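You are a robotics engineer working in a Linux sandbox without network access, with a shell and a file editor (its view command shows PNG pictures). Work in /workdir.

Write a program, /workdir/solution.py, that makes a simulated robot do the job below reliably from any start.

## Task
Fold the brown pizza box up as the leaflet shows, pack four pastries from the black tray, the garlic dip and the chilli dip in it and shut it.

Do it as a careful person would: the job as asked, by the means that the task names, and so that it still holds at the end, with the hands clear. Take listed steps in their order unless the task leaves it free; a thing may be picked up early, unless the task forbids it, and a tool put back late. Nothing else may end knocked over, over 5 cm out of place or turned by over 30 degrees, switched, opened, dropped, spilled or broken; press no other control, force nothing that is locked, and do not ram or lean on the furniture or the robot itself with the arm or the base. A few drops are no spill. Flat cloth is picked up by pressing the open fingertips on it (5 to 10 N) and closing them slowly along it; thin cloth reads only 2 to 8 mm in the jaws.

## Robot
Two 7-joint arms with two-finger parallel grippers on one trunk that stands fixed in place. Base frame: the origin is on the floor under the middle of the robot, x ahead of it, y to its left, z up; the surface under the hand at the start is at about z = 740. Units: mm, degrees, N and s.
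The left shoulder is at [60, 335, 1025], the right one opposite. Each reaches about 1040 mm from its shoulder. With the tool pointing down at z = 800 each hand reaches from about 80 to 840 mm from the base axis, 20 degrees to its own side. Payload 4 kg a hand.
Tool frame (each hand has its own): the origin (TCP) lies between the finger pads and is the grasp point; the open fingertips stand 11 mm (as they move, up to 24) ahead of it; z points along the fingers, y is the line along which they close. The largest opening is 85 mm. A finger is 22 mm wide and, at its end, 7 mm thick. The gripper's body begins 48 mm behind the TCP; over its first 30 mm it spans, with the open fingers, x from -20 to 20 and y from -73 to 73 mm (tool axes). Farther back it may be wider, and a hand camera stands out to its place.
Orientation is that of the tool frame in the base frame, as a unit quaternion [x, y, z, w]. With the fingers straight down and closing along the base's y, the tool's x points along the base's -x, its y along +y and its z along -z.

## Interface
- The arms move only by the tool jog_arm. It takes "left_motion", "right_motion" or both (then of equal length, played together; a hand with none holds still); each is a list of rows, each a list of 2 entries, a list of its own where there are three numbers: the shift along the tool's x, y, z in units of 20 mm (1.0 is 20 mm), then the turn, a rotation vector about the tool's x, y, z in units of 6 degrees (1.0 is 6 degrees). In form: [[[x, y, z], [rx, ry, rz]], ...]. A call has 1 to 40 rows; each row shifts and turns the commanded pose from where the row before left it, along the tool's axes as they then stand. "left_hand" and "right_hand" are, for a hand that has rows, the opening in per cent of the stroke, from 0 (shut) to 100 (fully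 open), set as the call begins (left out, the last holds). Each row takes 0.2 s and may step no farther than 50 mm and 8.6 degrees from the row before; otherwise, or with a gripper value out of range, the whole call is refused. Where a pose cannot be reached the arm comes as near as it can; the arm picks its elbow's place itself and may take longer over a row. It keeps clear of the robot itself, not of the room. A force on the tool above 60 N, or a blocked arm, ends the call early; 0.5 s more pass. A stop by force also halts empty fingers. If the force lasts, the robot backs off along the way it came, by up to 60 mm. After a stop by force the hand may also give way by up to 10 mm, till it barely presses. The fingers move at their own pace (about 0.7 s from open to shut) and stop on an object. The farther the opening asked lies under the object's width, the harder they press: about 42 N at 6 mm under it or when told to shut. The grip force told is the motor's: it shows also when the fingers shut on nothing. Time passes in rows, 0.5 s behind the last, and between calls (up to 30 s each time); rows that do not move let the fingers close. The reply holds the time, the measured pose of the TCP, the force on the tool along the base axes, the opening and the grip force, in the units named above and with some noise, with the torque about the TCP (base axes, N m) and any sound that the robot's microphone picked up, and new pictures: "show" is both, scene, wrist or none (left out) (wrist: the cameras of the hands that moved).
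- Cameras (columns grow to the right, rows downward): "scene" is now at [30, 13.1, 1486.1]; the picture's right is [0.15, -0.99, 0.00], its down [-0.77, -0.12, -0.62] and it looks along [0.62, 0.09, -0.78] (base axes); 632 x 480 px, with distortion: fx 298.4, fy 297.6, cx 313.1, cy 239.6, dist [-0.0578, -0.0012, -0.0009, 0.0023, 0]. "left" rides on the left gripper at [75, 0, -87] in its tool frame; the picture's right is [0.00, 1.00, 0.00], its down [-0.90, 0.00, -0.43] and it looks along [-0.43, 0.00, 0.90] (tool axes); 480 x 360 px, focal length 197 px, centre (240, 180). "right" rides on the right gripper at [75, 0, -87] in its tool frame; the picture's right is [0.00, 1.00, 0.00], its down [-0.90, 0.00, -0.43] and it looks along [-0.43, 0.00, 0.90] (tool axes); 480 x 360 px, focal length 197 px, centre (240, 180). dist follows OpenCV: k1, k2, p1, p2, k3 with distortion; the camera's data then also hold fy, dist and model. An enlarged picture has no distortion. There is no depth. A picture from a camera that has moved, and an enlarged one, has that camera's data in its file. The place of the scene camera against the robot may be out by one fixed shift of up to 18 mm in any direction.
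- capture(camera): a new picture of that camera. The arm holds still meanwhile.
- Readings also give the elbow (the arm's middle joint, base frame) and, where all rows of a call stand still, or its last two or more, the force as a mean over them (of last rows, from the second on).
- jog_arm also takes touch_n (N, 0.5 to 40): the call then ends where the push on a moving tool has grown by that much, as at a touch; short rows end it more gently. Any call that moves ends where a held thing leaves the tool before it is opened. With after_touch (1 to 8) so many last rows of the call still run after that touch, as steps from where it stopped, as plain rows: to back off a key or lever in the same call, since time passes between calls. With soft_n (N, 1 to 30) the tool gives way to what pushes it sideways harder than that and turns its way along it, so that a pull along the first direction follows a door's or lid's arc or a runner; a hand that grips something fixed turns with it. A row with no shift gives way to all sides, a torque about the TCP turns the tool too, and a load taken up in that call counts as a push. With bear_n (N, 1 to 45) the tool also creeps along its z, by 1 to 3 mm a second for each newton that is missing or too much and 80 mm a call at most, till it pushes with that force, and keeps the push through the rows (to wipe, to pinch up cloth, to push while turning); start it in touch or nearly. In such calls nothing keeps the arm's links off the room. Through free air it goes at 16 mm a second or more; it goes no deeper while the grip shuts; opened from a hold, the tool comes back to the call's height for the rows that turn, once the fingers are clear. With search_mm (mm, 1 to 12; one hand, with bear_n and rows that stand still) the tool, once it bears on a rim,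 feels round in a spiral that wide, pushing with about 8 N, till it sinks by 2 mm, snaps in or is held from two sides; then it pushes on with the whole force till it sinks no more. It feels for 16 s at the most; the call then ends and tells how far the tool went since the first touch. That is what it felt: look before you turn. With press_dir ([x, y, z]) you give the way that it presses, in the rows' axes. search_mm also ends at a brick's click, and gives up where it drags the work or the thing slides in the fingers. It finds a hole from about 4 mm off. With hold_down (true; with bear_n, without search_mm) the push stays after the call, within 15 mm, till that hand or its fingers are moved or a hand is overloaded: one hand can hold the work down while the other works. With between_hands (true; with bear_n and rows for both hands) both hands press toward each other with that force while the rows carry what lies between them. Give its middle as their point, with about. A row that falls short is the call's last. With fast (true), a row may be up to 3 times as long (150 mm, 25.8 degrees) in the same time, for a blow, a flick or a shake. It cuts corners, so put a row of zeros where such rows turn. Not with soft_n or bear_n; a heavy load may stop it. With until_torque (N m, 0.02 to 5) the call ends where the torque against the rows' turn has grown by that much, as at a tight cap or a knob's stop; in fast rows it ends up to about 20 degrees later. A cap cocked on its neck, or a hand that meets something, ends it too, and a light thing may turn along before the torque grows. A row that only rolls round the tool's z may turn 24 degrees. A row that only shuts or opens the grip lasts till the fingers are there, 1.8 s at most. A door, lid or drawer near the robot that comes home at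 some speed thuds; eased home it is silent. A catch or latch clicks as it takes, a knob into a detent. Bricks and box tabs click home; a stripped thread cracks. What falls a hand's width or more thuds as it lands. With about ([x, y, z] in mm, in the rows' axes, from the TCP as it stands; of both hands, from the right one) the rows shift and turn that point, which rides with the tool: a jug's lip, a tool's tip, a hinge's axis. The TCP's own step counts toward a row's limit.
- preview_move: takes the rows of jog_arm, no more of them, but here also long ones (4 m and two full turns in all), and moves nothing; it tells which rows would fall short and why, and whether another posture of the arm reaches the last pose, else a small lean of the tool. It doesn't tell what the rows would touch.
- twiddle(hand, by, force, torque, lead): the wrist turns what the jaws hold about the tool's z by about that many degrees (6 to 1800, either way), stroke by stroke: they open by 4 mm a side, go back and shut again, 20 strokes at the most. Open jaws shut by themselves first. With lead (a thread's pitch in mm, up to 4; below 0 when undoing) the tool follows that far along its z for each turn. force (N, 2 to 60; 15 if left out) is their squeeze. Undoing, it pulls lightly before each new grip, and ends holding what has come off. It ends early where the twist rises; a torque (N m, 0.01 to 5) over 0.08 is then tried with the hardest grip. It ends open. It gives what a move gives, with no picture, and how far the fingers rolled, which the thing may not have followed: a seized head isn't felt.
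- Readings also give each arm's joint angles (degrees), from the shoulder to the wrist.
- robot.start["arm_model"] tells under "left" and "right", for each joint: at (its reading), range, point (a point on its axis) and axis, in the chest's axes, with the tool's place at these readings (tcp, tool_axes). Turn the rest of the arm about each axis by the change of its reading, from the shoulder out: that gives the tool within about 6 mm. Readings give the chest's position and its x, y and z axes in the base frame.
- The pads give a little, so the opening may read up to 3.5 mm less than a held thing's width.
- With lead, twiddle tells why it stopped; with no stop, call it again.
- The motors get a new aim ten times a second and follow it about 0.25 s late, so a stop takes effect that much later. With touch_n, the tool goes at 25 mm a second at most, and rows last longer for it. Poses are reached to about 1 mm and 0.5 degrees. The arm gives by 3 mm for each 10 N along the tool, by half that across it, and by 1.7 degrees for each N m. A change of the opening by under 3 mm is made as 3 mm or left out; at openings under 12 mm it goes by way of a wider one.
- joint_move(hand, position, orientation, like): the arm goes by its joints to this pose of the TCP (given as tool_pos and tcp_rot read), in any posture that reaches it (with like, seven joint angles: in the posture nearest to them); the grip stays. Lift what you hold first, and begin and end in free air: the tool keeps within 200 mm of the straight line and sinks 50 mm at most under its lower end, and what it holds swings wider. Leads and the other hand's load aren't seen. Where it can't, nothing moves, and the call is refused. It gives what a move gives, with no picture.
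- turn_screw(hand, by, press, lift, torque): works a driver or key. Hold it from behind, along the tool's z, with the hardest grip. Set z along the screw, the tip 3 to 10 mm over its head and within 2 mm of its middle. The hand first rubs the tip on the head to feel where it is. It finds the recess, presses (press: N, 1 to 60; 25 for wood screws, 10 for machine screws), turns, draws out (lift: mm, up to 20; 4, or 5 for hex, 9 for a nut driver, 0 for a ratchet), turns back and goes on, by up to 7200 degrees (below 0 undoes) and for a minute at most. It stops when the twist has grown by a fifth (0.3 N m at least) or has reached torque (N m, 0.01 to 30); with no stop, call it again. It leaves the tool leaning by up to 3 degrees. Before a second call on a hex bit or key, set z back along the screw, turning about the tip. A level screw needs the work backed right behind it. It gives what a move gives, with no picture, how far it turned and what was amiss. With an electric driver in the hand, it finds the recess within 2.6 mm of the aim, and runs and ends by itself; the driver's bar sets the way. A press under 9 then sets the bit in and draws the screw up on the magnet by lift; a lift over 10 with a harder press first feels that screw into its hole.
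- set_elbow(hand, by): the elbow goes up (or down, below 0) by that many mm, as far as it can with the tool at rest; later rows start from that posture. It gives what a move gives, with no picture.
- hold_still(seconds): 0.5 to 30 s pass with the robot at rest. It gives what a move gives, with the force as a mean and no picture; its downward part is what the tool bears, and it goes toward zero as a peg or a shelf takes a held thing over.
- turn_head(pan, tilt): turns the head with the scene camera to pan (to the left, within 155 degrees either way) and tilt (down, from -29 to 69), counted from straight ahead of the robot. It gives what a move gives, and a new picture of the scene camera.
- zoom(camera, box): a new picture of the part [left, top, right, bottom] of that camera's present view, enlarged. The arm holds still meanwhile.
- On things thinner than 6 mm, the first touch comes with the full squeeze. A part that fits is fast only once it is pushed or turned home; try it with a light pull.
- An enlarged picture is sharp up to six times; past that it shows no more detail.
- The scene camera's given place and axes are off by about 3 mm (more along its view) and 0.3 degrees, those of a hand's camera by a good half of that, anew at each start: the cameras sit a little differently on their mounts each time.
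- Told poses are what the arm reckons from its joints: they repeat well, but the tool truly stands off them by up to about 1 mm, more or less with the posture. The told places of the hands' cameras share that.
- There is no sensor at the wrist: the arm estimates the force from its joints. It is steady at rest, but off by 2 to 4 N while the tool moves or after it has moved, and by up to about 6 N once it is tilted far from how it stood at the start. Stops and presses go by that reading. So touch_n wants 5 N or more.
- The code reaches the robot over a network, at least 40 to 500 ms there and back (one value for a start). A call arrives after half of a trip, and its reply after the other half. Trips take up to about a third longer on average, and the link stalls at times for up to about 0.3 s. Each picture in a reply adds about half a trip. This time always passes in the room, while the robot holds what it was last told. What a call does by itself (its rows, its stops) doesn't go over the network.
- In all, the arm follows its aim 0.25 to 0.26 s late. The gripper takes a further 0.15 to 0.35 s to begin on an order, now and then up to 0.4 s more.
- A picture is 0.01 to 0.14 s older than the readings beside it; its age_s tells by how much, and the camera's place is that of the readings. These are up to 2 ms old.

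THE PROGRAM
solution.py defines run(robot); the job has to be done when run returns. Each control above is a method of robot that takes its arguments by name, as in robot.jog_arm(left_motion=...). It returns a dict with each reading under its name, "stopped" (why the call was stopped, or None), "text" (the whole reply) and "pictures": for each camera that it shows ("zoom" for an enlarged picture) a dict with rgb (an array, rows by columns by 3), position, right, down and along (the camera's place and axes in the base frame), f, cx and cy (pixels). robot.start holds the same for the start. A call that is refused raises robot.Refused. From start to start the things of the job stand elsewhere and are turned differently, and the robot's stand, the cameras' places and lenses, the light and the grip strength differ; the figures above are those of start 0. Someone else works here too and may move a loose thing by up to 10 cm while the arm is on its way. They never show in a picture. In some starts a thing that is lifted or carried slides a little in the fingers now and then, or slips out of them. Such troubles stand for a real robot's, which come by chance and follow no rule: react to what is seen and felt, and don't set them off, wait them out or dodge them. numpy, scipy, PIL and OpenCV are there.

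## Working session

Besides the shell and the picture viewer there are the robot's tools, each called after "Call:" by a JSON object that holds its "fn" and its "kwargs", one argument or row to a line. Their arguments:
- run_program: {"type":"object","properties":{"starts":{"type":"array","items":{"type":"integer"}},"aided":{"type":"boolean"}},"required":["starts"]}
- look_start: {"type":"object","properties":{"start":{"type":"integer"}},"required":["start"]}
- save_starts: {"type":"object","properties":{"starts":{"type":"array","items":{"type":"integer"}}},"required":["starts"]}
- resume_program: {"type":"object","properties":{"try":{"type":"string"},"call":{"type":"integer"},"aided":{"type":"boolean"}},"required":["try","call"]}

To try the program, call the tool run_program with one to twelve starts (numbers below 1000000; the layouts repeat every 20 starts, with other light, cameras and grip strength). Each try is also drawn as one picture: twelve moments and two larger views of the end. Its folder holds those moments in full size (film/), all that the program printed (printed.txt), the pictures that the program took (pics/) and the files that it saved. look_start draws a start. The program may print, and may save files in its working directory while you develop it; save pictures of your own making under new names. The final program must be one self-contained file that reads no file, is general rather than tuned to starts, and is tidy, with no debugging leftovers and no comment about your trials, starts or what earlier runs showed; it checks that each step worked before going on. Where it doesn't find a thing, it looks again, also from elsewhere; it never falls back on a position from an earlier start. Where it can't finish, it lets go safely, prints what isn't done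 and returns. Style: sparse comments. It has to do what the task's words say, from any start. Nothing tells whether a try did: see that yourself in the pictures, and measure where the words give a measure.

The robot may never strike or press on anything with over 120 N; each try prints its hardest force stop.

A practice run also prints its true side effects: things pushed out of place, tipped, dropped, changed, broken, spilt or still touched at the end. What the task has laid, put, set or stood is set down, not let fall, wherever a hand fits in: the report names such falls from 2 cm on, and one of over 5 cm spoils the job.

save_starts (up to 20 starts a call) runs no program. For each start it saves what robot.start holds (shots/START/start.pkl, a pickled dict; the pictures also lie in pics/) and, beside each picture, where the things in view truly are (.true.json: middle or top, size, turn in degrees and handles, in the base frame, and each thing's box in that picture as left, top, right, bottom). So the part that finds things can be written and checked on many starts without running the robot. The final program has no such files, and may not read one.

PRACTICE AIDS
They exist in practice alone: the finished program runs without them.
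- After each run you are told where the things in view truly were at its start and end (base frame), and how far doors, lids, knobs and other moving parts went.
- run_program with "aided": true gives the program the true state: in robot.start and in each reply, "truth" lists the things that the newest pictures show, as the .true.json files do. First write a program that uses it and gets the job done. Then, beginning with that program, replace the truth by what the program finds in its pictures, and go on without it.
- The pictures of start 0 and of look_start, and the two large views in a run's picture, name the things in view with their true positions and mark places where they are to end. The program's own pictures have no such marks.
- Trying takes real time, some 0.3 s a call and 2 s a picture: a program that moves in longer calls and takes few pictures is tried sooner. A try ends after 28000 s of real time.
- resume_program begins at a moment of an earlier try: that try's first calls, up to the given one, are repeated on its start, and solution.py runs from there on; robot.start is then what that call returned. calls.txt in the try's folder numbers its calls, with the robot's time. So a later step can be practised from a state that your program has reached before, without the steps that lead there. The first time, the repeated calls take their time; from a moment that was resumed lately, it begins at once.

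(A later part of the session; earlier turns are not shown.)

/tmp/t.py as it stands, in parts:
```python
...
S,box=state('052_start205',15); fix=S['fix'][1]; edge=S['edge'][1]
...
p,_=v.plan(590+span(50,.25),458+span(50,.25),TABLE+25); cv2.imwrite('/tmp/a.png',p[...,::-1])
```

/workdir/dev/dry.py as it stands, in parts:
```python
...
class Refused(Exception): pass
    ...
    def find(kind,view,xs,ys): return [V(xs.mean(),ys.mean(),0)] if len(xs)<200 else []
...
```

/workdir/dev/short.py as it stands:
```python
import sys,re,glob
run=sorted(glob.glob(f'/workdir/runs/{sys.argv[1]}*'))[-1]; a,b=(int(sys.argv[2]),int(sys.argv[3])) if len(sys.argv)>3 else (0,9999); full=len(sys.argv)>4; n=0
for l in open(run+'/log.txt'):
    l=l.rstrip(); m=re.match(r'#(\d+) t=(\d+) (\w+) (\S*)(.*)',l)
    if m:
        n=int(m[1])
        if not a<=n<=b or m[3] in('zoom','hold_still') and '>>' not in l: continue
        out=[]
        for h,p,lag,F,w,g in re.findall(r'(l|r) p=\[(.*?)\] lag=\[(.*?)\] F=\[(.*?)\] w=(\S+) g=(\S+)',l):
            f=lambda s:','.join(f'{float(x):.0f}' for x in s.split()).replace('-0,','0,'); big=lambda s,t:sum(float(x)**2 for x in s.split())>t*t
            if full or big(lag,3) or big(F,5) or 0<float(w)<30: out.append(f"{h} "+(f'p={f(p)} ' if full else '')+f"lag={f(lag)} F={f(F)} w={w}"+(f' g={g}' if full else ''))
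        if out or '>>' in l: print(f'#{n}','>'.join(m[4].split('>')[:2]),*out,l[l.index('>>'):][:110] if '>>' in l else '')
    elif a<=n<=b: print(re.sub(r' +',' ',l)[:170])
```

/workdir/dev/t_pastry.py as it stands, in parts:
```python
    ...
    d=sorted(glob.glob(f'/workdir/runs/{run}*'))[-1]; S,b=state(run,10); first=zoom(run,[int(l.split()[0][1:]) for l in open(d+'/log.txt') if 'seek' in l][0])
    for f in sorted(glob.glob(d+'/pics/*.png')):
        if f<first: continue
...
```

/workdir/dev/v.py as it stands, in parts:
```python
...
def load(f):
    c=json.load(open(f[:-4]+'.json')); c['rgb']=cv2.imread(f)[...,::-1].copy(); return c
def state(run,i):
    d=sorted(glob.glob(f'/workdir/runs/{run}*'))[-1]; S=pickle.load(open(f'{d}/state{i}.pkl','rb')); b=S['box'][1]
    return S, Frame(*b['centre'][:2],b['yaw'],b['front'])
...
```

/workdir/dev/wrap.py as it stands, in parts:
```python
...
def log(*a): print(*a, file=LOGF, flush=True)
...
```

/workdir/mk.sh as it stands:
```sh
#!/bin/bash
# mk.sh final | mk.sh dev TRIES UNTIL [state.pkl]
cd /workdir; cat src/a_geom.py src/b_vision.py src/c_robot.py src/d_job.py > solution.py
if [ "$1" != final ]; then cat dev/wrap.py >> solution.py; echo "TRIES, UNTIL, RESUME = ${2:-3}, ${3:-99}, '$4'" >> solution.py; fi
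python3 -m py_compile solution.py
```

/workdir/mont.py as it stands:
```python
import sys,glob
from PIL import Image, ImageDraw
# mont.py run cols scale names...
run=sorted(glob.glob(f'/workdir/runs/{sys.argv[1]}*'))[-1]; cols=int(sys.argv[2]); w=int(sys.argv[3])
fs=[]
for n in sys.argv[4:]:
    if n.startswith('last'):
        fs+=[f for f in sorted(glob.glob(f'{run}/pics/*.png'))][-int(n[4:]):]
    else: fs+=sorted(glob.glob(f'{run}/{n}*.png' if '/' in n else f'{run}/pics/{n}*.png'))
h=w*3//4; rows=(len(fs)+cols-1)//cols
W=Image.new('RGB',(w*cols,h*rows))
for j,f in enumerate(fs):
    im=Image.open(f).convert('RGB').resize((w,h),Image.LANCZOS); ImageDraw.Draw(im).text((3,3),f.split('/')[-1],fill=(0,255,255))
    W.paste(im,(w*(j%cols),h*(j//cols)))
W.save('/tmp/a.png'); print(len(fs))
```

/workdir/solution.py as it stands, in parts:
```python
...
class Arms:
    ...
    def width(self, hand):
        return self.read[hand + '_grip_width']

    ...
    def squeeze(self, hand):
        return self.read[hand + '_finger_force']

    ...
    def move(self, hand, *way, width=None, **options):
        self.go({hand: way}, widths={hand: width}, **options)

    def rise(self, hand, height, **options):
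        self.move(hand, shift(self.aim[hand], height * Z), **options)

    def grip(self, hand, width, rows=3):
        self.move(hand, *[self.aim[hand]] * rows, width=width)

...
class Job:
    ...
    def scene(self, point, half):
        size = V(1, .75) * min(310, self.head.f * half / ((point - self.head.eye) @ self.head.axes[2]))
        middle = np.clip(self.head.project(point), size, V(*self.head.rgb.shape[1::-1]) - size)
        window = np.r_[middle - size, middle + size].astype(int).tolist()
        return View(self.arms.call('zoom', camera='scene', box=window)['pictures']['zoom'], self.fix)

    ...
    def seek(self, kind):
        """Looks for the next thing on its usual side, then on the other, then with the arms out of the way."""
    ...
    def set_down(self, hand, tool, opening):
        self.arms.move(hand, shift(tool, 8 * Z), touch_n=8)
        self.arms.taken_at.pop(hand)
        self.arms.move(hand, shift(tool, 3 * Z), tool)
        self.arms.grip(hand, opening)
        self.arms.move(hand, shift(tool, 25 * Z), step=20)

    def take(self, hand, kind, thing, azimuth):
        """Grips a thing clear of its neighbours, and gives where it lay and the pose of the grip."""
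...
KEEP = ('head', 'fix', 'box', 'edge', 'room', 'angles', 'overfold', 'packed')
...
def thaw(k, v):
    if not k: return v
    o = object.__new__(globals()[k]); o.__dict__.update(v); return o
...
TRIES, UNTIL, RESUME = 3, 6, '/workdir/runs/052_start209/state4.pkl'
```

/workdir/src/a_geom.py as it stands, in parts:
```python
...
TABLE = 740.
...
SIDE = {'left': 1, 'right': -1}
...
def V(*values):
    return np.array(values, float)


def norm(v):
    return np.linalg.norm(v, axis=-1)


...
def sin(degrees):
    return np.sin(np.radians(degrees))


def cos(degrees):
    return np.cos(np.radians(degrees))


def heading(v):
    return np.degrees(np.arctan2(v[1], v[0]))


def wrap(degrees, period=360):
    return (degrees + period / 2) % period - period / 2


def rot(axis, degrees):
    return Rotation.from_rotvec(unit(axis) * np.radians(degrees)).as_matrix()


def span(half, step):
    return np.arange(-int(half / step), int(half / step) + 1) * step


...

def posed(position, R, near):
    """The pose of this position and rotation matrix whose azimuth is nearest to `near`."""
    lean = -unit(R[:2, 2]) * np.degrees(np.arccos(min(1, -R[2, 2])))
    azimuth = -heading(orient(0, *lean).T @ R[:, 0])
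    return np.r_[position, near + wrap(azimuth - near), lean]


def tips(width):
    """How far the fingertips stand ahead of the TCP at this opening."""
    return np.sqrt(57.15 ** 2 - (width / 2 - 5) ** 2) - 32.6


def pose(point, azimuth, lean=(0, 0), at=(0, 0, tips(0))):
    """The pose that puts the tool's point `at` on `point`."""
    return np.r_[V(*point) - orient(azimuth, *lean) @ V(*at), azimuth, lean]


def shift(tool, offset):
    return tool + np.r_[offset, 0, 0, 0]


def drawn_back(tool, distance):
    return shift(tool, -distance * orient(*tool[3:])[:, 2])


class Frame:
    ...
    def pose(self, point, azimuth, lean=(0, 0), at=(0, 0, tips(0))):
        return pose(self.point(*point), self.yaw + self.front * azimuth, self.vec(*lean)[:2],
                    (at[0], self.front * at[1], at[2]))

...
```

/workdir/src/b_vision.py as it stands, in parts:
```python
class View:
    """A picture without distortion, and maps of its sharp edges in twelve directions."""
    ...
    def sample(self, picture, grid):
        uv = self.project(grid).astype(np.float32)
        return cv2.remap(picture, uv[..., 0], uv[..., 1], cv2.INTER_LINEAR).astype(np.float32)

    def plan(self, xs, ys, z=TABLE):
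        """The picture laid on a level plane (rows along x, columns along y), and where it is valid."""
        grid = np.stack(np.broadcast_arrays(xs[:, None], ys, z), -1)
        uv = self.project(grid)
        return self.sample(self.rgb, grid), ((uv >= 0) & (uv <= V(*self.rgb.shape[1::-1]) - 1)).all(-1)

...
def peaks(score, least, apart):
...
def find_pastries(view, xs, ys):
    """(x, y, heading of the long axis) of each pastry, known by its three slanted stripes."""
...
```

```bash
cd /workdir; python3 dev/short.py 052_start201 247 253 full | cut -c1-150; grep -h "grip_lightly:1215" runs/052_start20*/log.txt | grep -o "w=[0-9.]* g=[0-9.]*" | tr '\n' ';'; cat > dev/stat.py <<'E'
exec(open('/workdir/dev/v.py').read())
from multiprocessing import Pool
_striped=striped
def feats(view, thing):
    slant, across = np.meshgrid(span(25.3, 2.1), span(9, 3), indexing='ij')
    grid = np.stack([slant - .45 * across, across, 0 * across], -1) @ rot(Z, thing[2]).T + V(*thing[:2], TABLE + 25)
    return view.sample(view.rgb, grid).mean(1) + 1
def striped(v,t): return True
def one(a):
    d,f=a; S=pickle.load(open(d+'/state1.pkl','rb')); c=load(f)
    wrist=c['position'][2]<1300
    v=View(c,None if wrist else S['fix'][1]); k=(TABLE-v.eye[2]); u=V(c['rgb'].shape[1]/2-v.middle[0],c['rgb'].shape[0]/2-v.middle[1],v.f)@v.axes; m=v.eye+u*k/u[2]
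    xs,ys=(m[0]+span(130,1.),m[1]+span(130,1.)) if wrist else (m[0]+span(270,1.5),m[1]+span(370,1.5))
    return [(f,wrist,t,feats(v,t),v.plan(t[0]+span(40,1),t[1]+span(40,1),TABLE+25)[0].astype(np.uint8)) for t in find_pastries(v,xs,ys)]
jobs=[]
for d in sorted(glob.glob('/workdir/runs/'+sys.argv[1]+'*')):
    fs=sorted(glob.glob(d+'/pics/*.png')); fs=[f for f in fs if int(f.split('/')[-1][:3])>270]
    jobs+=[(d,f) for f in fs]
with Pool(8) as p: R=sum(p.map(one,jobs),[])
pickle.dump(R,open('/tmp/cands.pkl','wb')); print(len(jobs),len(R))
E
nproc; time python3 dev/stat.py 052
```

```text
#247 pack:1306>take:1235 l p=492,314,821,74,0,0 lag=0,2,0 F=-1,-1,-2 w=53.9 g=0.1 
#248 pack:1306>take:1253 l p=500,331,816,73,0,0 lag=0,1,0 F=-1,-1,-1 w=53.9 g=0.1 
#249 pack:1306>take:1253 l p=500,331,771,73,0,0 lag=0,1,0 F=-1,0,-1 w=53.9 g=0.1 
#250 pack:1306>take:1253 l p=500,331,771,73,0,0 lag=0,1,1 F=-2,0,-1 w=29.9 g=6.0 
#251 pack:1313 l p=500,331,807,73,0,0 lag=-1,1,-20 F=-1,-1,-1 w=38.1 g=1.7 >> stopped in row 2 (left hand): the held thing left the tool; the commande
TROUBLE stopped in row 2 (left hand): the held thing left the tool; the commanded pose is now the measured one ['pack:1313', 'rise:564', 'move:561', '
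 EST Rs=90 Ls=90 Rfe=90 Lfe=90 Rbe=86 Lbe=86 fw=90 wt=88 iw=92 bw=37 flap=52 Rw=94 Lw=95 clicks 2 edge 248.0
#252  l p=499,332,771,74,0,0 lag=0,0,11 F=-2,0,-2 w=31.7 g=2.2 >> stopped in row 1 (left hand): the force on the tool changed by as much as was asked;
#253  l p=499,332,782,74,0,-0 lag=0,0,1 F=-3,-1,-1 w=40.5 g=0.1 
w=31.1 g=4.2;w=31.5 g=3.0;w=31.5 g=3.7;w=31.5 g=2.7;w=42.3 g=9.0;w=42.3 g=8.5;w=31.9 g=2.9;w=29.9 g=6.0;w=31.9 g=3.5;w=31.9 g=2.6;w=31.7 g=3.6;w=42.5 g=6.1;w=42.5 g=6.3;w=32.5 g=3.7;w=32.0 g=4.9;w=32.5 g=3.1;w=31.5 g=4.4;w=42.5 g=6.9;w=42.5 g=6.6;w=31.6 g=4.1;w=31.6 g=4.3;w=31.6 g=4.4;w=31.6 g=4.5;w=42.4 g=10.0;w=42.4 g=10.6;w=32.0 g=3.6;w=32.0 g=4.2;w=32.5 g=3.5;w=32.0 g=4.6;w=42.8 g=8.7;w=42.8 g=9.3;w=32.0 g=4.4;w=32.0 g=3.4;w=32.0 g=3.2;w=32.4 g=3.3;w=32.4 g=2.5;w=32.0 g=3.7;w=32.4 g=2.9;w=42.4 g=5.0;w=42.4 g=6.2;w=31.9 g=4.4;w=31.9 g=4.0;w=31.9 g=3.5;w=31.9 g=3.7;w=42.8 g=8.0;w=42.4 g=7.4;w=32.0 g=3.8;w=32.4 g=3.8;w=31.6 g=4.6;w=31.6 g=4.7;w=42.4 g=8.7;w=42.4 g=8.4;2
276 666
real	1m0.827s
user	1m58.634s
sys	0m1.689s
```

```bash
cd /workdir && cat > /tmp/t.py <<'E'
import pickle,numpy as np,cv2
R=pickle.load(open('/tmp/cands.pkl','rb')); rows=[]
for f,w,t,p,im in R:
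    red=p[:,0]; y=p[:,1]/p[:,0]; dark=[k+red[k:k+3].argmin() for k in (3,11,19)]
    c=np.log((np.minimum(red[:-1:8],red[8::8])+20)/(red[dark]+20)); ti=y[dark]-np.maximum(y[:-1:8],y[8::8]); ti2=y[dark]-np.minimum(.8,np.maximum(y[:-1:8],y[8::8]))
    rows.append((c.min(),ti.min(),ti2.min(),w,im))
a=np.array([r[:4] for r in rows],float)
print(np.histogram(a[:,0],[-2,0,.1,.15,.2,.25,.3,.35,.4,.5,2])[0])
sel=sorted([r for r in rows if r[0]>.12 and (r[0]<.35 or r[1]<-.06)],key=lambda r:-r[0])[:48]; print(len(sel))
T=[]
for r in sel:
    im=cv2.resize(r[4],(120,120)); im=np.pad(im,((0,14),(0,4),(0,0))); cv2.putText(im,f'{r[0]:.2f} {r[1]:.2f} {r[2]:.2f}',(0,131),0,.38,(255,255,255)); T.append(im)
while len(T)%12: T.append(T[0]*0)
cv2.imwrite('/tmp/a.png',np.vstack([np.hstack(T[i:i+12]) for i in range(0,len(T),12)])[...,::-1])
E
python3 /tmp/t.py
```

```text
[ 87  43  10  14  20  13  18  21  64 376]
48
```

View /tmp/a.png

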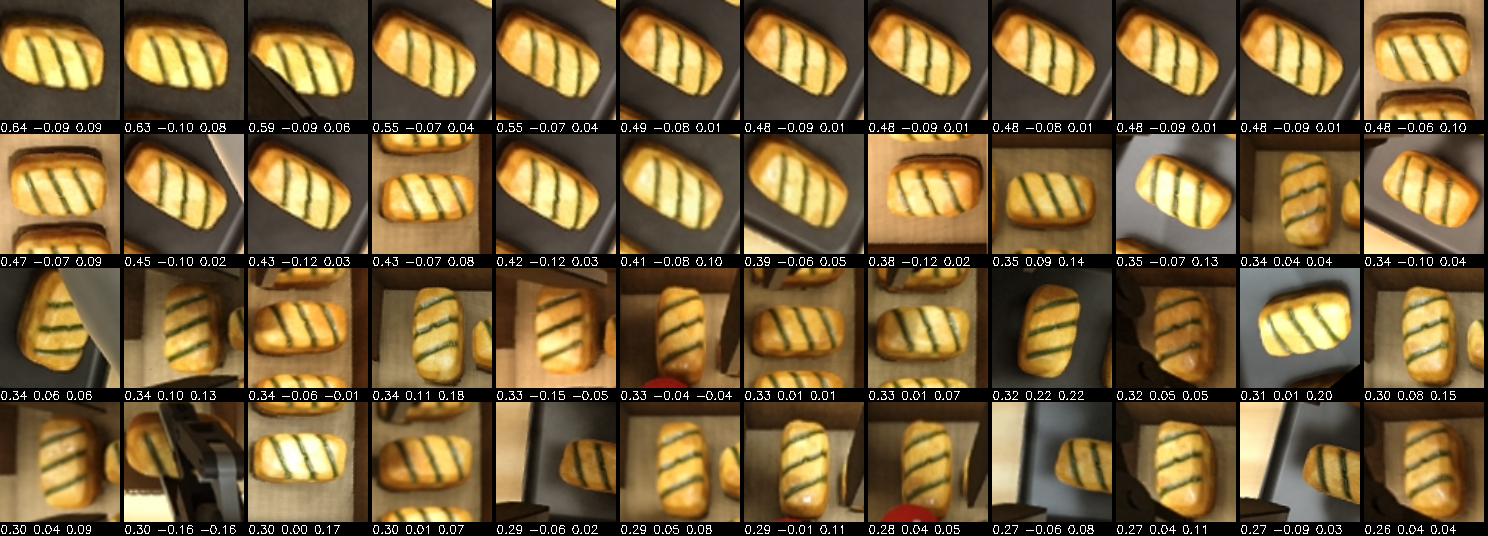

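```bash
cd /workdir && sed -i 's/if r\[0\]>.12 and (r\[0\]<.35 or r\[1\]<-.06)/if r[0]<.262/' /tmp/t.py && python3 /tmp/t.py
```

```text
[ 87  43  10  14  20  13  18  21  64 376]
48
```

View /tmp/a.png

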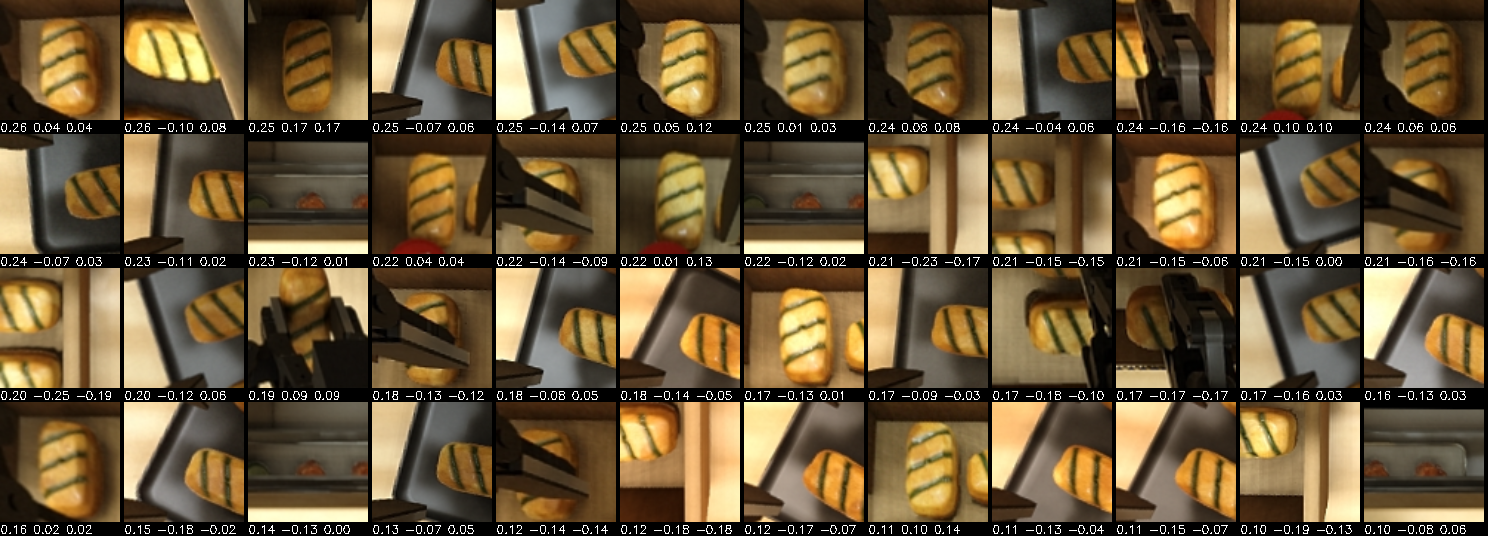

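```bash
cd /workdir && grep -n "left the tool" -B4 -A3 runs/037_start23/log.txt | cut -c1-200 | tail -9; ls runs/037_start23/pics | tail -3; ls runs | grep "start106"; python3 mont.py 037_start23 2 700 last2
```

```text
297-#243 t=559 jog_arm pack:1301>take:1248>grip_lightly:1206 l p=[535.  430.  816.1  83.3   0.    0. ] lag=[ 1.1 -0.1  1.1] F=[ 0.1 -0.5 -1.2] w=54.0 g=0.1 
298-#244 t=561 jog_arm pack:1301>take:1248>grip_lightly:1207 l p=[535.  430.  771.1  83.3  -0.   -0. ] lag=[0.1 0.4 1.3] F=[-1.6  0.  -1.2] w=54.0 g=0.0 
299-#245 t=562 jog_arm pack:1301>take:1248>grip_lightly:1209 l p=[535.  430.  771.1  83.3  -0.   -0. ] lag=[0.2 0.7 1.7] F=[-1.1 -0.4 -1.2] w=33.1 g=2.4 
300-#246 t=563 jog_arm pack:1308 l p=[535.  430.  807.1  83.3   0.    0. ] lag=[0.8 0.4 1.7] F=[-0.6 -1.  -2. ] w=33.1 g=2.7 
301:#247 t=566 jog_arm pack:1309>travel:1281 l p=[435.6  66.3 836.1   1.    0.    0. ] lag=[ 35.2 128.8  -3. ] F=[-0.3 -0.9 -1.3] w=32.4 g=0.2 >> stopped in row 9 (left hand): the held thing left the 
302:TROUBLE stopped in row 9 (left hand): the held thing left the tool; the commanded pose is now the measured one ['pack:1309', 'travel:1281', 'move:561', 'go:554']
303-   EST Rs=90 Ls=90 Rfe=90 Lfe=90 Rbe=86 Lbe=86 fw=90 wt=88 iw=92 bw=37 flap=55 Rw=93 Lw=97 clicks 2 edge 300.0
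304-#248 t=567 jog_arm  l p=[470.8 195.1 771.1  29.9  -0.1  -0.5] lag=[ 0.5 -0.2 46.4] F=[-1.1 -1.   1.1] w=32.4 g=0.0 >> stopped in row 1 (left hand): the force on the tool changed by as much as was 
305-#249 t=569 jog_arm  l p=[471.3 194.9 817.5  29.9  -0.2  -0.3] lag=[-0.2 -0.2  0. ] F=[-1.  -1.5 -1.1] w=40.3 g=0.0 
362_zoom.png
363_zoom.json
363_zoom.png
038_start106
2
```

View /tmp/a.png

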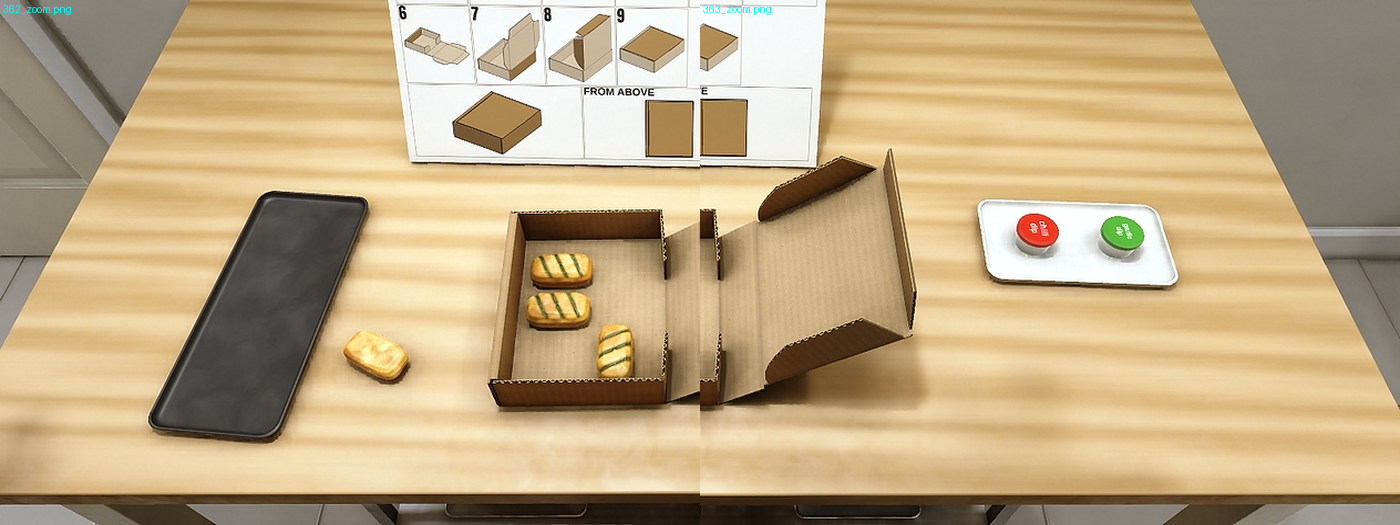

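```bash
cd /workdir
python3 - <<'E'
import json,glob
f=sorted(glob.glob('/workdir/shots/*/pics/*scene*.true.json')+glob.glob('/workdir/shots/*/*scene*.true.json'))[0]
T=json.load(open(f)); T=T if isinstance(T,list) else list(T.values())[0]
for t in T:
    if t['name'] in('garlic dip','pastry','white tray'): print(t)
E
sed -n 56,88p src/a_geom.py; grep "=== 12" runs/052_start20[258]/log.txt; grep -h EST runs/052_start20[258]/log.txt | grep -o "edge.*" | uniq
cat > dev/r1.py <<'E'


def run(robot):
    S = pickle.load(open(RESUME, 'rb')); robot.start['arm_model'] = S['model']
    if 'left_tool_pos' not in robot.start: robot.start.update(robot.hold_still(seconds=.5))
    job = Job(robot); job.arms.aim = S['aim']; arms = job.arms
    for k in KEEP: setattr(job, k, thaw(*S[k]))
    for kind, hand, spot in (('pastry', 'left', V(400, 540)), ('garlic dip', 'right', V(430, -520))):
        az = -90 * SIDE[hand]; width = 66 if kind == 'pastry' else 44
        thing, tool = job.take(hand, kind, job.seek(kind), 0)
        arms.rise(hand, 36, step=12)
        place = np.r_[spot, tool[2] - 2, tool[3] - (wrap(thing[2], 180) if kind == 'pastry' else 0), tool[4:]]
        arms.move(hand, shift(place, 36 * Z)); job.set_down(hand, place, 60)
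        for n in range(5):
            arms.move(hand, pose((spot[0], spot[1] + 18 * SIDE[hand], TABLE + 90), az), width=85, show='wrist')
            t = min((t for t in arms.read['truth'] if t['name'] == kind), key=lambda t: norm(V(*t['centre'][:2]) - spot))
            job.scene(V(*spot, TABLE), 200)
            print(kind, n, {k: t[k] for k in t if k in ('centre', 'yaw', 'tilt', 'size')}); spot = V(*t['centre'][:2])
            if n == 4: break
            def leaning(lean, z): return pose((*spot, z), az, -lean * V(cos(az), sin(az)), (0, 0, tips(width) - 4))
            z0 = t['centre'][2]; z1 = TABLE + ((19, 13.5) if kind == 'pastry' else (23, 14))[int(z0 > TABLE + 15.5)]
            arms.move(hand, drawn_back(leaning(-35, z0 + 1), 60), width=width + 16)
            arms.move(hand, leaning(-35, z0 + 1), step=12)
            arms.grip(hand, width - 5); print('  grip', arms.width(hand), arms.squeeze(hand))
            try: arms.move(hand, leaning(-35, TABLE + 31), leaning(52, TABLE + 31), leaning(52, z1), step=8, turn=6)
            except Trouble as e: print(e)
            print('  rolled', arms.width(hand), arms.squeeze(hand))
            job.scene(V(*spot, TABLE), 100)
            arms.grip(hand, width + 14); arms.move(hand, drawn_back(arms.aim[hand], 60), step=20)
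E
./mk.sh dev 3 99 /workdir/runs/052_start202/state12.pkl && cat dev/r1.py >> solution.py
```

```text
# A tool pose is [x, y, z, azimuth of the hand's camera, lean of the wrist to +x, to +y].

def orient(azimuth, lean_x=0., lean_y=0.):
    return rot(V(-lean_y, lean_x, 0), np.hypot(lean_x, lean_y)) @ rot(Z, azimuth) @ np.diag([1., -1., -1.])


def posed(position, R, near):
    """The pose of this position and rotation matrix whose azimuth is nearest to `near`."""
    lean = -unit(R[:2, 2]) * np.degrees(np.arccos(min(1, -R[2, 2])))
    azimuth = -heading(orient(0, *lean).T @ R[:, 0])
    return np.r_[position, near + wrap(azimuth - near), lean]


def tips(width):
    """How far the fingertips stand ahead of the TCP at this opening."""
    return np.sqrt(57.15 ** 2 - (width / 2 - 5) ** 2) - 32.6


def pose(point, azimuth, lean=(0, 0), at=(0, 0, tips(0))):
    """The pose that puts the tool's point `at` on `point`."""
    return np.r_[V(*point) - orient(azimuth, *lean) @ V(*at), azimuth, lean]


def shift(tool, offset):
    return tool + np.r_[offset, 0, 0, 0]


def drawn_back(tool, distance):
    return shift(tool, -distance * orient(*tool[3:])[:, 2])


runs/052_start202/log.txt:=== 12 pack a pastry from call 230
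runs/052_start205/log.txt:=== 12 pack a pastry from call 247
runs/052_start208/log.txt:=== 12 pack a pastry from call 233
edge 297.0
edge 349.0
edge 301.0Traceback (most recent call last):
  File "<stdin>", line 4, in <module>
TypeError: 'float' object is not iterable
```

```bash
cd /workdir && sed -i 's/V(400, 540)/V(420, 480)/; s/V(430, -520)/V(410, -510)/' dev/r1.py && ./mk.sh dev 3 99 /workdir/runs/052_start202/state12.pkl && cat dev/r1.py >> solution.py
```

```text
(no output)
```

Call:
{"fn": "resume_program", "kwargs": {
  "try": "052_start202",
  "call": 230,
  "aided": true
}}

```text
start 202: the program ran to its end; ended at 760 s after 99 calls; force stops 0; side effects: none; picture: runs/055_start202/film.png
truly, at the start (base frame, mm): brown pizza box middle [448.0, -27.0, 741.0], turned -180.0 degrees; pastry middle [636.0, 313.0, 755.0], turned -76.0 degrees; brown pizza box inside top [448.0, -28.0, 743.0], turned -180.0 degrees; pastry middle [569.0, 300.0, 755.0], turned -79.0 degrees; pastry middle [502.0, 288.0, 755.0], turned -82.0 degrees; pastry middle [435.0, 276.0, 755.0], turned -85.0 degrees; garlic dip middle [561.0, -423.0, 756.0], turned 97.0 degrees; chilli dip middle [650.0, -411.0, 756.0], turned 97.0 degrees; black tray middle [535.0, 294.0, 745.0], turned -80.0 degrees; brown pizza box inner wall middle [448.0, 138.0, 741.0], turned to -0.0 degrees (shut 90.0, open 0.0); brown pizza box wall top middle [448.0, 109.0, 741.0], turned to -0.0 degrees (shut 90.0, open 0.0); brown pizza box front wall middle [448.0, 81.0, 741.0], turned to -0.0 degrees (shut 90.0, open 0.0); brown pizza box left front ear middle [575.0, 81.0, 741.0], turned to -0.0 degrees (shut 90.0, open 0.0); brown pizza box left back ear middle [576.0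, -133.0, 741.0], turned to 0.0 degrees (shut 90.0, open 0.0); brown pizza box back wall middle [449.0, -134.0, 741.0], turned to -0.0 degrees (shut 90.0, open 0.0); brown pizza box left lid wing middle [566.0, -239.0, 741.0], turned to 0.0 degrees (shut 90.0, open 0.0)
truly, at the end (base frame, mm): brown pizza box middle [485.0, -36.0, 741.0], turned 179.0 degrees; pastry middle [413.0, 472.0, 751.0], turned 1.0 degrees; brown pizza box inside top [485.0, -37.0, 743.0], turned 179.0 degrees; pastry middle [569.0, 300.0, 755.0], turned -79.0 degrees; pastry middle [502.0, 288.0, 755.0], turned -82.0 degrees; pastry middle [636.0, 313.0, 755.0], turned -76.0 degrees; garlic dip middle [411.0, -511.0, 752.0], turned -100.0 degrees; chilli dip middle [650.0, -411.0, 756.0], turned 97.0 degrees; white tray middle [606.0, -417.0, 745.0], turned 97.0 degrees; black tray middle [535.0, 294.0, 745.0], turned -80.0 degrees; brown pizza box lid flap middle [482.0, -281.0, 884.0], turned to 54.9 degrees (shut 90.0, open 0.0); brown pizza box lid middle [483.0, -220.0, 818.0], turned to -0.6 degrees (shut 90.0, open 0.0); brown pizza box right lid wing middle [389.0, -210.0, 835.0], turned to 97.5 degrees (shut 90.0, open 0.0); brown pizza box left lid wing middle [577.0, -212.0, 835.0], turned to 97.7 degrees (shut 90.0, open 0.0); brown pizza box back wall middle [484.0, -138.0, 757.0], turned to 37.0 degrees (shut 90.0, open 0.0); brown pizza box right back ear middle [411.0, -115.0, 767.0], turned to 86.1 degrees (shut 90.0, open 0.0)
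truly, parts that move: brown pizza box inner wall turns from 90 (shut) to 0 (open) degrees: -0 at the start, -0 to 109.3 on the way, 91.5 at the end; brown pizza box wall top turns from 90 (shut) to 0 (open) degrees: -0 at the start, -0.2 to 96.5 on the way, 87.7 at the end; brown pizza box front wall turns from 90 (shut) to 0 (open) degrees: -0 at the start, -1.8 to 90.5 on the way, 89.4 at the end; brown pizza box left front ear turns from 90 (shut) to 0 (open) degrees: -0 at the start, -66.1 to 125.3 on the way, 89.6 at the end; brown pizza box left back ear turns from 90 (shut) to 0 (open) degrees: 0 at the start, -66.1 to 149.1 on the way, 86.6 at the end; brown pizza box back wall turns from 90 (shut) to 0 (open) degrees: -0 at the start, -0 to 91.1 on the way, 37 at the end; brown pizza box left lid wing turns from 90 (shut) to 0 (open) degrees: 0 at the start, 0 to 164.2 on the way, 97.7 at the end; brown pizza box lid turns from 90 (shut) to 0 (open) degrees: 0 at the start, -1.3 to 2.7 on the way, -0.6 at the end
pastry 0 {'centre': [416.0, 478.0, 751.0], 'size': [66.0, 36.0, 23.0], 'yaw': 0.0, 'tilt': 0}
  grip 62.0 2.2
  rolled 61.5 1.9
pastry 1 {'centre': [416.0, 476.0, 758.0], 'size': [66.0, 36.0, 23.0], 'yaw': 0.0, 'tilt': 90}
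  grip 62.5 1.7
  rolled 62.0 1.2
pastry 2 {'centre': [414.0, 474.0, 752.0], 'size': [66.0, 36.0, 23.0], 'yaw': 0.0, 'tilt': 180}
  grip 62.0 2.2
  rolled 62.0 2.0
pastry 3 {'centre': [413.0, 473.0, 758.0], 'size': [66.0, 36.0, 23.0], 'yaw': 0.0, 'tilt': 90}
  grip 62.5 2.0
  rolled 62.0 2.2
pastry 4 {'centre': [413.0, 472.0, 751.0], 'size': [66.0, 36.0, 23.0], 'yaw': 1.0, 'tilt': 0}
garlic dip 0 {'centre': [411.0, -510.0, 752.0], 'size': [44.0, 44.0, 25.0], 'yaw': 98.0, 'tilt': 0}
  grip 42.5 8.6
  rolled 42.5 8.3
garlic dip 1 {'centre': [411.0, -509.0, 760.0], 'size': [44.0, 44.0, 25.0], 'yaw': 128.0, 'tilt': 79}
  grip 42.5 8.3
  rolled 42.5 8.9
garlic dip 2 {'centre': [411.0, -510.0, 752.0], 'size': [44.0, 44.0, 25.0], 'yaw': -101.0, 'tilt': 180}
  grip 39.5 1.2
  rolled 38.8 0.1
garlic dip 3 {'centre': [411.0, -511.0, 752.0], 'size': [44.0, 44.0, 25.0], 'yaw': -100.0, 'tilt': 180}
  grip 40.0 1.6
  rolled 38.8 0.0
garlic dip 4 {'centre': [411.0, -511.0, 752.0], 'size': [44.0, 44.0, 25.0], 'yaw': -100.0, 'tilt': 180}
```

```bash
cd /workdir; ls runs/055_start202/pics/*.png | xargs -n1 basename | tr '\n' ' '
```

```text
274_zoom.png 275_zoom.png 276_left.png 287_left.png 288_zoom.png 293_zoom.png 296_left.png 297_zoom.png 303_zoom.png 306_left.png 307_zoom.png 312_zoom.png 315_left.png 316_zoom.png 321_zoom.png 325_left.png 326_zoom.png 327_zoom.png 328_right.png 329_right.png 339_right.png 340_zoom.png 346_zoom.png 349_right.png 350_zoom.png 355_zoom.png 358_right.png 359_zoom.png 365_zoom.png 368_right.png 369_zoom.png 374_zoom.png 377_right.png 378_zoom.png 
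```

```bash
cd /workdir && python3 - <<'E'
import cv2,numpy as np
d='runs/055_start202/pics/'
def c(n,k=1):
    im=cv2.imread(d+n+'.png'); h,w=im.shape[:2]
    if 'zoom' in n: im=cv2.resize(im[h//2-h//6:h//2+h//6,w//2-w//6:w//2+w//6],(260,195))
    else: im=cv2.resize(im[110:260,140:340],(260,195))
    return im
rows=[['287_left','296_left','306_left','315_left','349_right','358_right'],['288_zoom','297_zoom','307_zoom','316_zoom','350_zoom','359_zoom']]
cv2.imwrite('/tmp/a.png',np.vstack([np.hstack([c(n) for n in r]) for r in rows]))
E
```

```text
(no output)
```

View /tmp/a.png

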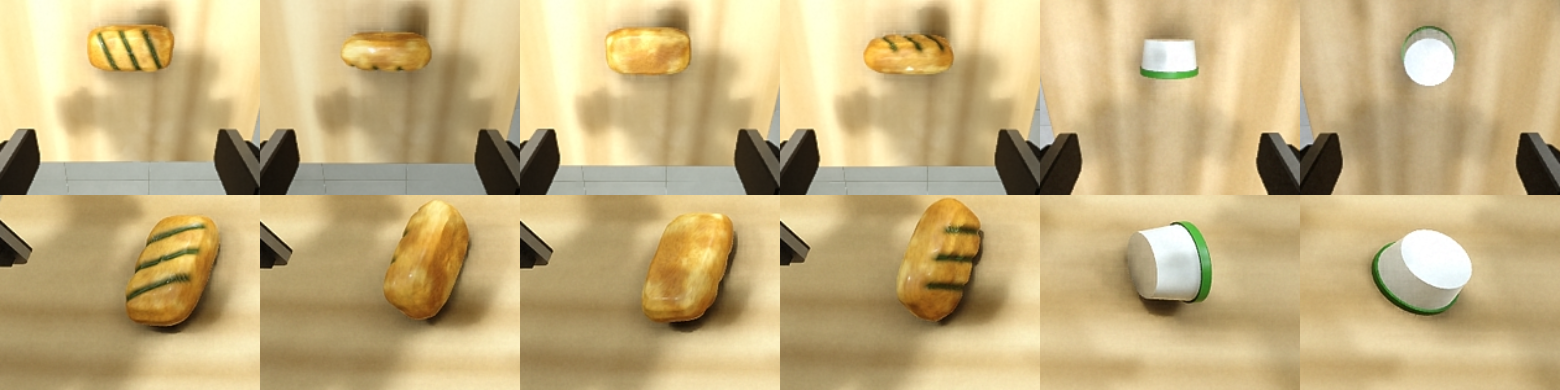

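```bash
cd /workdir && cat > dev/lying.py <<'E'
UPRIGHT, ON_SIDE, UPSIDE_DOWN = range(3)


def solid(length, width, squareness, levels):
    """Points round a body whose rounded outline is scaled at each level."""
    turns = np.arange(0, 360, 15)
    outline = np.c_[cos(turns), sin(turns)]
    outline *= V(length, width) / 2 / np.linalg.norm(outline, squareness, axis=1)[:, None]
    return np.vstack([np.c_[scale * outline, 0 * turns + z] for z, scale in levels])


PASTRY = solid(66, 36, 4, ((-11.5, .93), (-5, 1), (4, .97), (11.5, .65)))
LID, TUB = solid(44, 44, 2, ((8, 1), (12.5, 1))), solid(44, 44, 2, ((-12.5, .8), (8, .94)))


def colours(kind, picture):
    """Maps of a pastry's crust, or of a dip's lid and its white tub."""
    logs = np.log(picture + 20)
    warmth = logs[..., 0] - logs[..., 2]
    if kind == 'pastry':
        return [np.clip(warmth, .3, 1.3)]
    channel = int(kind == 'garlic dip')
    pure = logs[..., channel] - np.delete(logs, channel, 2).max(2)
    return [np.clip((pure - (.3, -.03)[channel]) / (.4, .2)[channel], 0, 1),
            .5 * np.clip(1.5 - (logs.max(2) - logs.min(2)) / .2, 0, 1) * np.clip((picture[..., 2] - 70) / 50, 0, 1)]


def find_lying(kind, view, xs, ys):
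    """(x, y, heading, how it lies) of each thing, by its outline. It is on its side when rolled about the heading."""
    step, eye = xs[1] - xs[0], view.eye - V(xs.mean(), ys.mean(), TABLE + 15)
    picture, valid = view.plan(xs, ys, TABLE + 15)
    maps, half = colours(kind, picture), int(50 / step)
    poses = [(turn, lie) for lie in range(3) for turn in np.arange(0, 360 if lie == ON_SIDE else 180, 10.)]
    poses = [(turn, lie) for turn, lie in poses if kind == 'pastry' or lie == ON_SIDE or not turn]
    scores = []
    for turn, lie in poses:
        R = rot(Z, turn) @ rot(X, 90 * lie)
        parts = [part @ R.T for part in ([PASTRY] if kind == 'pastry' else [LID, TUB])]
        level, masks = 15 + np.vstack(parts)[:, 2].min(), []
        for part in parts:
            part = part - level * Z
            seen = eye[:2] + (part[:, :2] - eye[:2]) * eye[2] / (eye[2] - part[:, 2:])
            hull = cv2.convexHull(np.int32((seen[:, ::-1] / step + half) * 16))
            masks.append(cv2.fillConvexPoly(np.zeros((2 * half + 1,) * 2, np.uint8), hull, 1, shift=4))
        window = np.float32(cv2.distanceTransform(1 - np.max(masks, 0), cv2.DIST_L2, 3) * step < 7)
        if kind != 'pastry':
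            front = int(R[:, 2] @ eye < 0)
            masks[1 - front] &= 1 - masks[front]
        count, product, spread, size = window.sum(), 0, 0, 0
        for colour, mask, weight in zip(maps, masks, (1, .5)):
            kernel = weight * window * (mask - mask.sum() / count)
            product += cv2.filter2D(colour, -1, np.float32(kernel))
            spread += cv2.filter2D(colour ** 2, -1, window) - cv2.filter2D(colour, -1, window) ** 2 / count
            size += (kernel ** 2).sum()
        scores.append(product / np.sqrt(size * (spread + .004 * count)))
    scores = np.array(scores)
    return [V(xs[i], ys[j], *poses[scores[:, i, j].argmax()], scores[:, i, j].max(), *[max(s for s, p in zip(scores[:, max(0,i-6):i+7, max(0,j-6):j+7].max((1,2)), poses) if p[1] == l) for l in range(3)]) for i, j in peaks(scores.max(0) * valid, .45, int(35 / step))]
E
cat > /tmp/t.py <<'E'
exec(open('/workdir/dev/v.py').read()); exec(open('/workdir/dev/lying.py').read())
import time
S,box=state('052_start202',12); fix=S['fix'][1]; d='/workdir/runs/055_start202/pics/'
for n,kind,p in (('287_left','pastry',(416,478,0)),('296_left','pastry',(416,476,1)),('306_left','pastry',(414,474,2)),('315_left','pastry',(413,473,1)),('288_zoom','pastry',(416,478,0)),('297_zoom','pastry',(416,476,1)),('307_zoom','pastry',(414,474,2)),('316_zoom','pastry',(413,473,1)),('339_right','garlic dip',(411,-510,0)),('349_right','garlic dip',(411,-509,1)),('358_right','garlic dip',(411,-510,2)),('340_zoom','garlic dip',(411,-510,0)),('350_zoom','garlic dip',(411,-509,1)),('359_zoom','garlic dip',(411,-510,2))):
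    v=View(load(d+n+'.png'),fix if 'zoom' in n else None); t=time.time(); xs,ys=p[0]+span(130,1.5),p[1]+span(130,1.5)
    print(n,p,*find_lying(kind,v,xs,ys)[:2],'| up',*find(kind,v,xs,ys),f'{time.time()-t:.1f}s')
E
python3 /tmp/t.py
```

```text
287_left (416, 478, 0) [417.5  476.5    0.     0.     0.7    0.7    0.64   0.68] [462.5  541.    90.     1.     0.51   0.43   0.51   0.42] | up [419.   475.    -0.69] 0.5s
296_left (416, 476, 1) [416.   476.   180.     1.     0.66   0.6    0.66   0.58] [459.5  540.5  270.     1.     0.5    0.42   0.5    0.4 ] | up 0.5s
306_left (414, 474, 2) [415.5  474.     0.     0.     0.72   0.72   0.6    0.69] [460.5  540.   270.     1.     0.5    0.42   0.5    0.41] | up 0.5s
315_left (413, 473, 1) [414.5  474.5  180.     1.     0.74   0.67   0.74   0.65] [459.5  527.   270.     1.     0.5    0.42   0.5    0.4 ] | up 0.4s
288_zoom (416, 478, 0) [414.5  479.5    0.     0.     0.68   0.68   0.65   0.67] | up [413.   478.     0.35] 0.5s
297_zoom (416, 476, 1) [411.5  477.5  180.     1.     0.74   0.7    0.74   0.69] | up 0.4s
307_zoom (414, 474, 2) [414.   477.     0.     0.     0.73   0.73   0.69   0.72] | up 0.4s
316_zoom (413, 473, 1) [411.5  477.5  180.     1.     0.75   0.68   0.75   0.67] | up 0.5s
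339_right (411, -510, 0) [ 409.5  -511.5     0.      0.      0.72    0.72    0.52    0.3 ] | up [ 409.5 -510.     0. ] 0.4s
349_right (411, -509, 1) [ 409.5  -504.5     0.      1.      0.74    0.31    0.74    0.23] | up 0.3s
358_right (411, -510, 2) [ 409.5  -513.      0.      2.      0.8     0.26    0.41    0.8 ] | up 0.3s
340_zoom (411, -510, 0) [ 409.5  -510.      0.      0.      0.9     0.9     0.86   -0.13] | up [ 408. -507.    0.] 0.4s
350_zoom (411, -509, 1) [ 408.   -503.      0.      1.      0.67    0.24    0.67    0.16] | up 0.4s
359_zoom (411, -510, 2) [ 411.   -511.5     0.      2.      0.84    0.12    0.41    0.84] | up [ 396. -492.    0.] 0.4s
```

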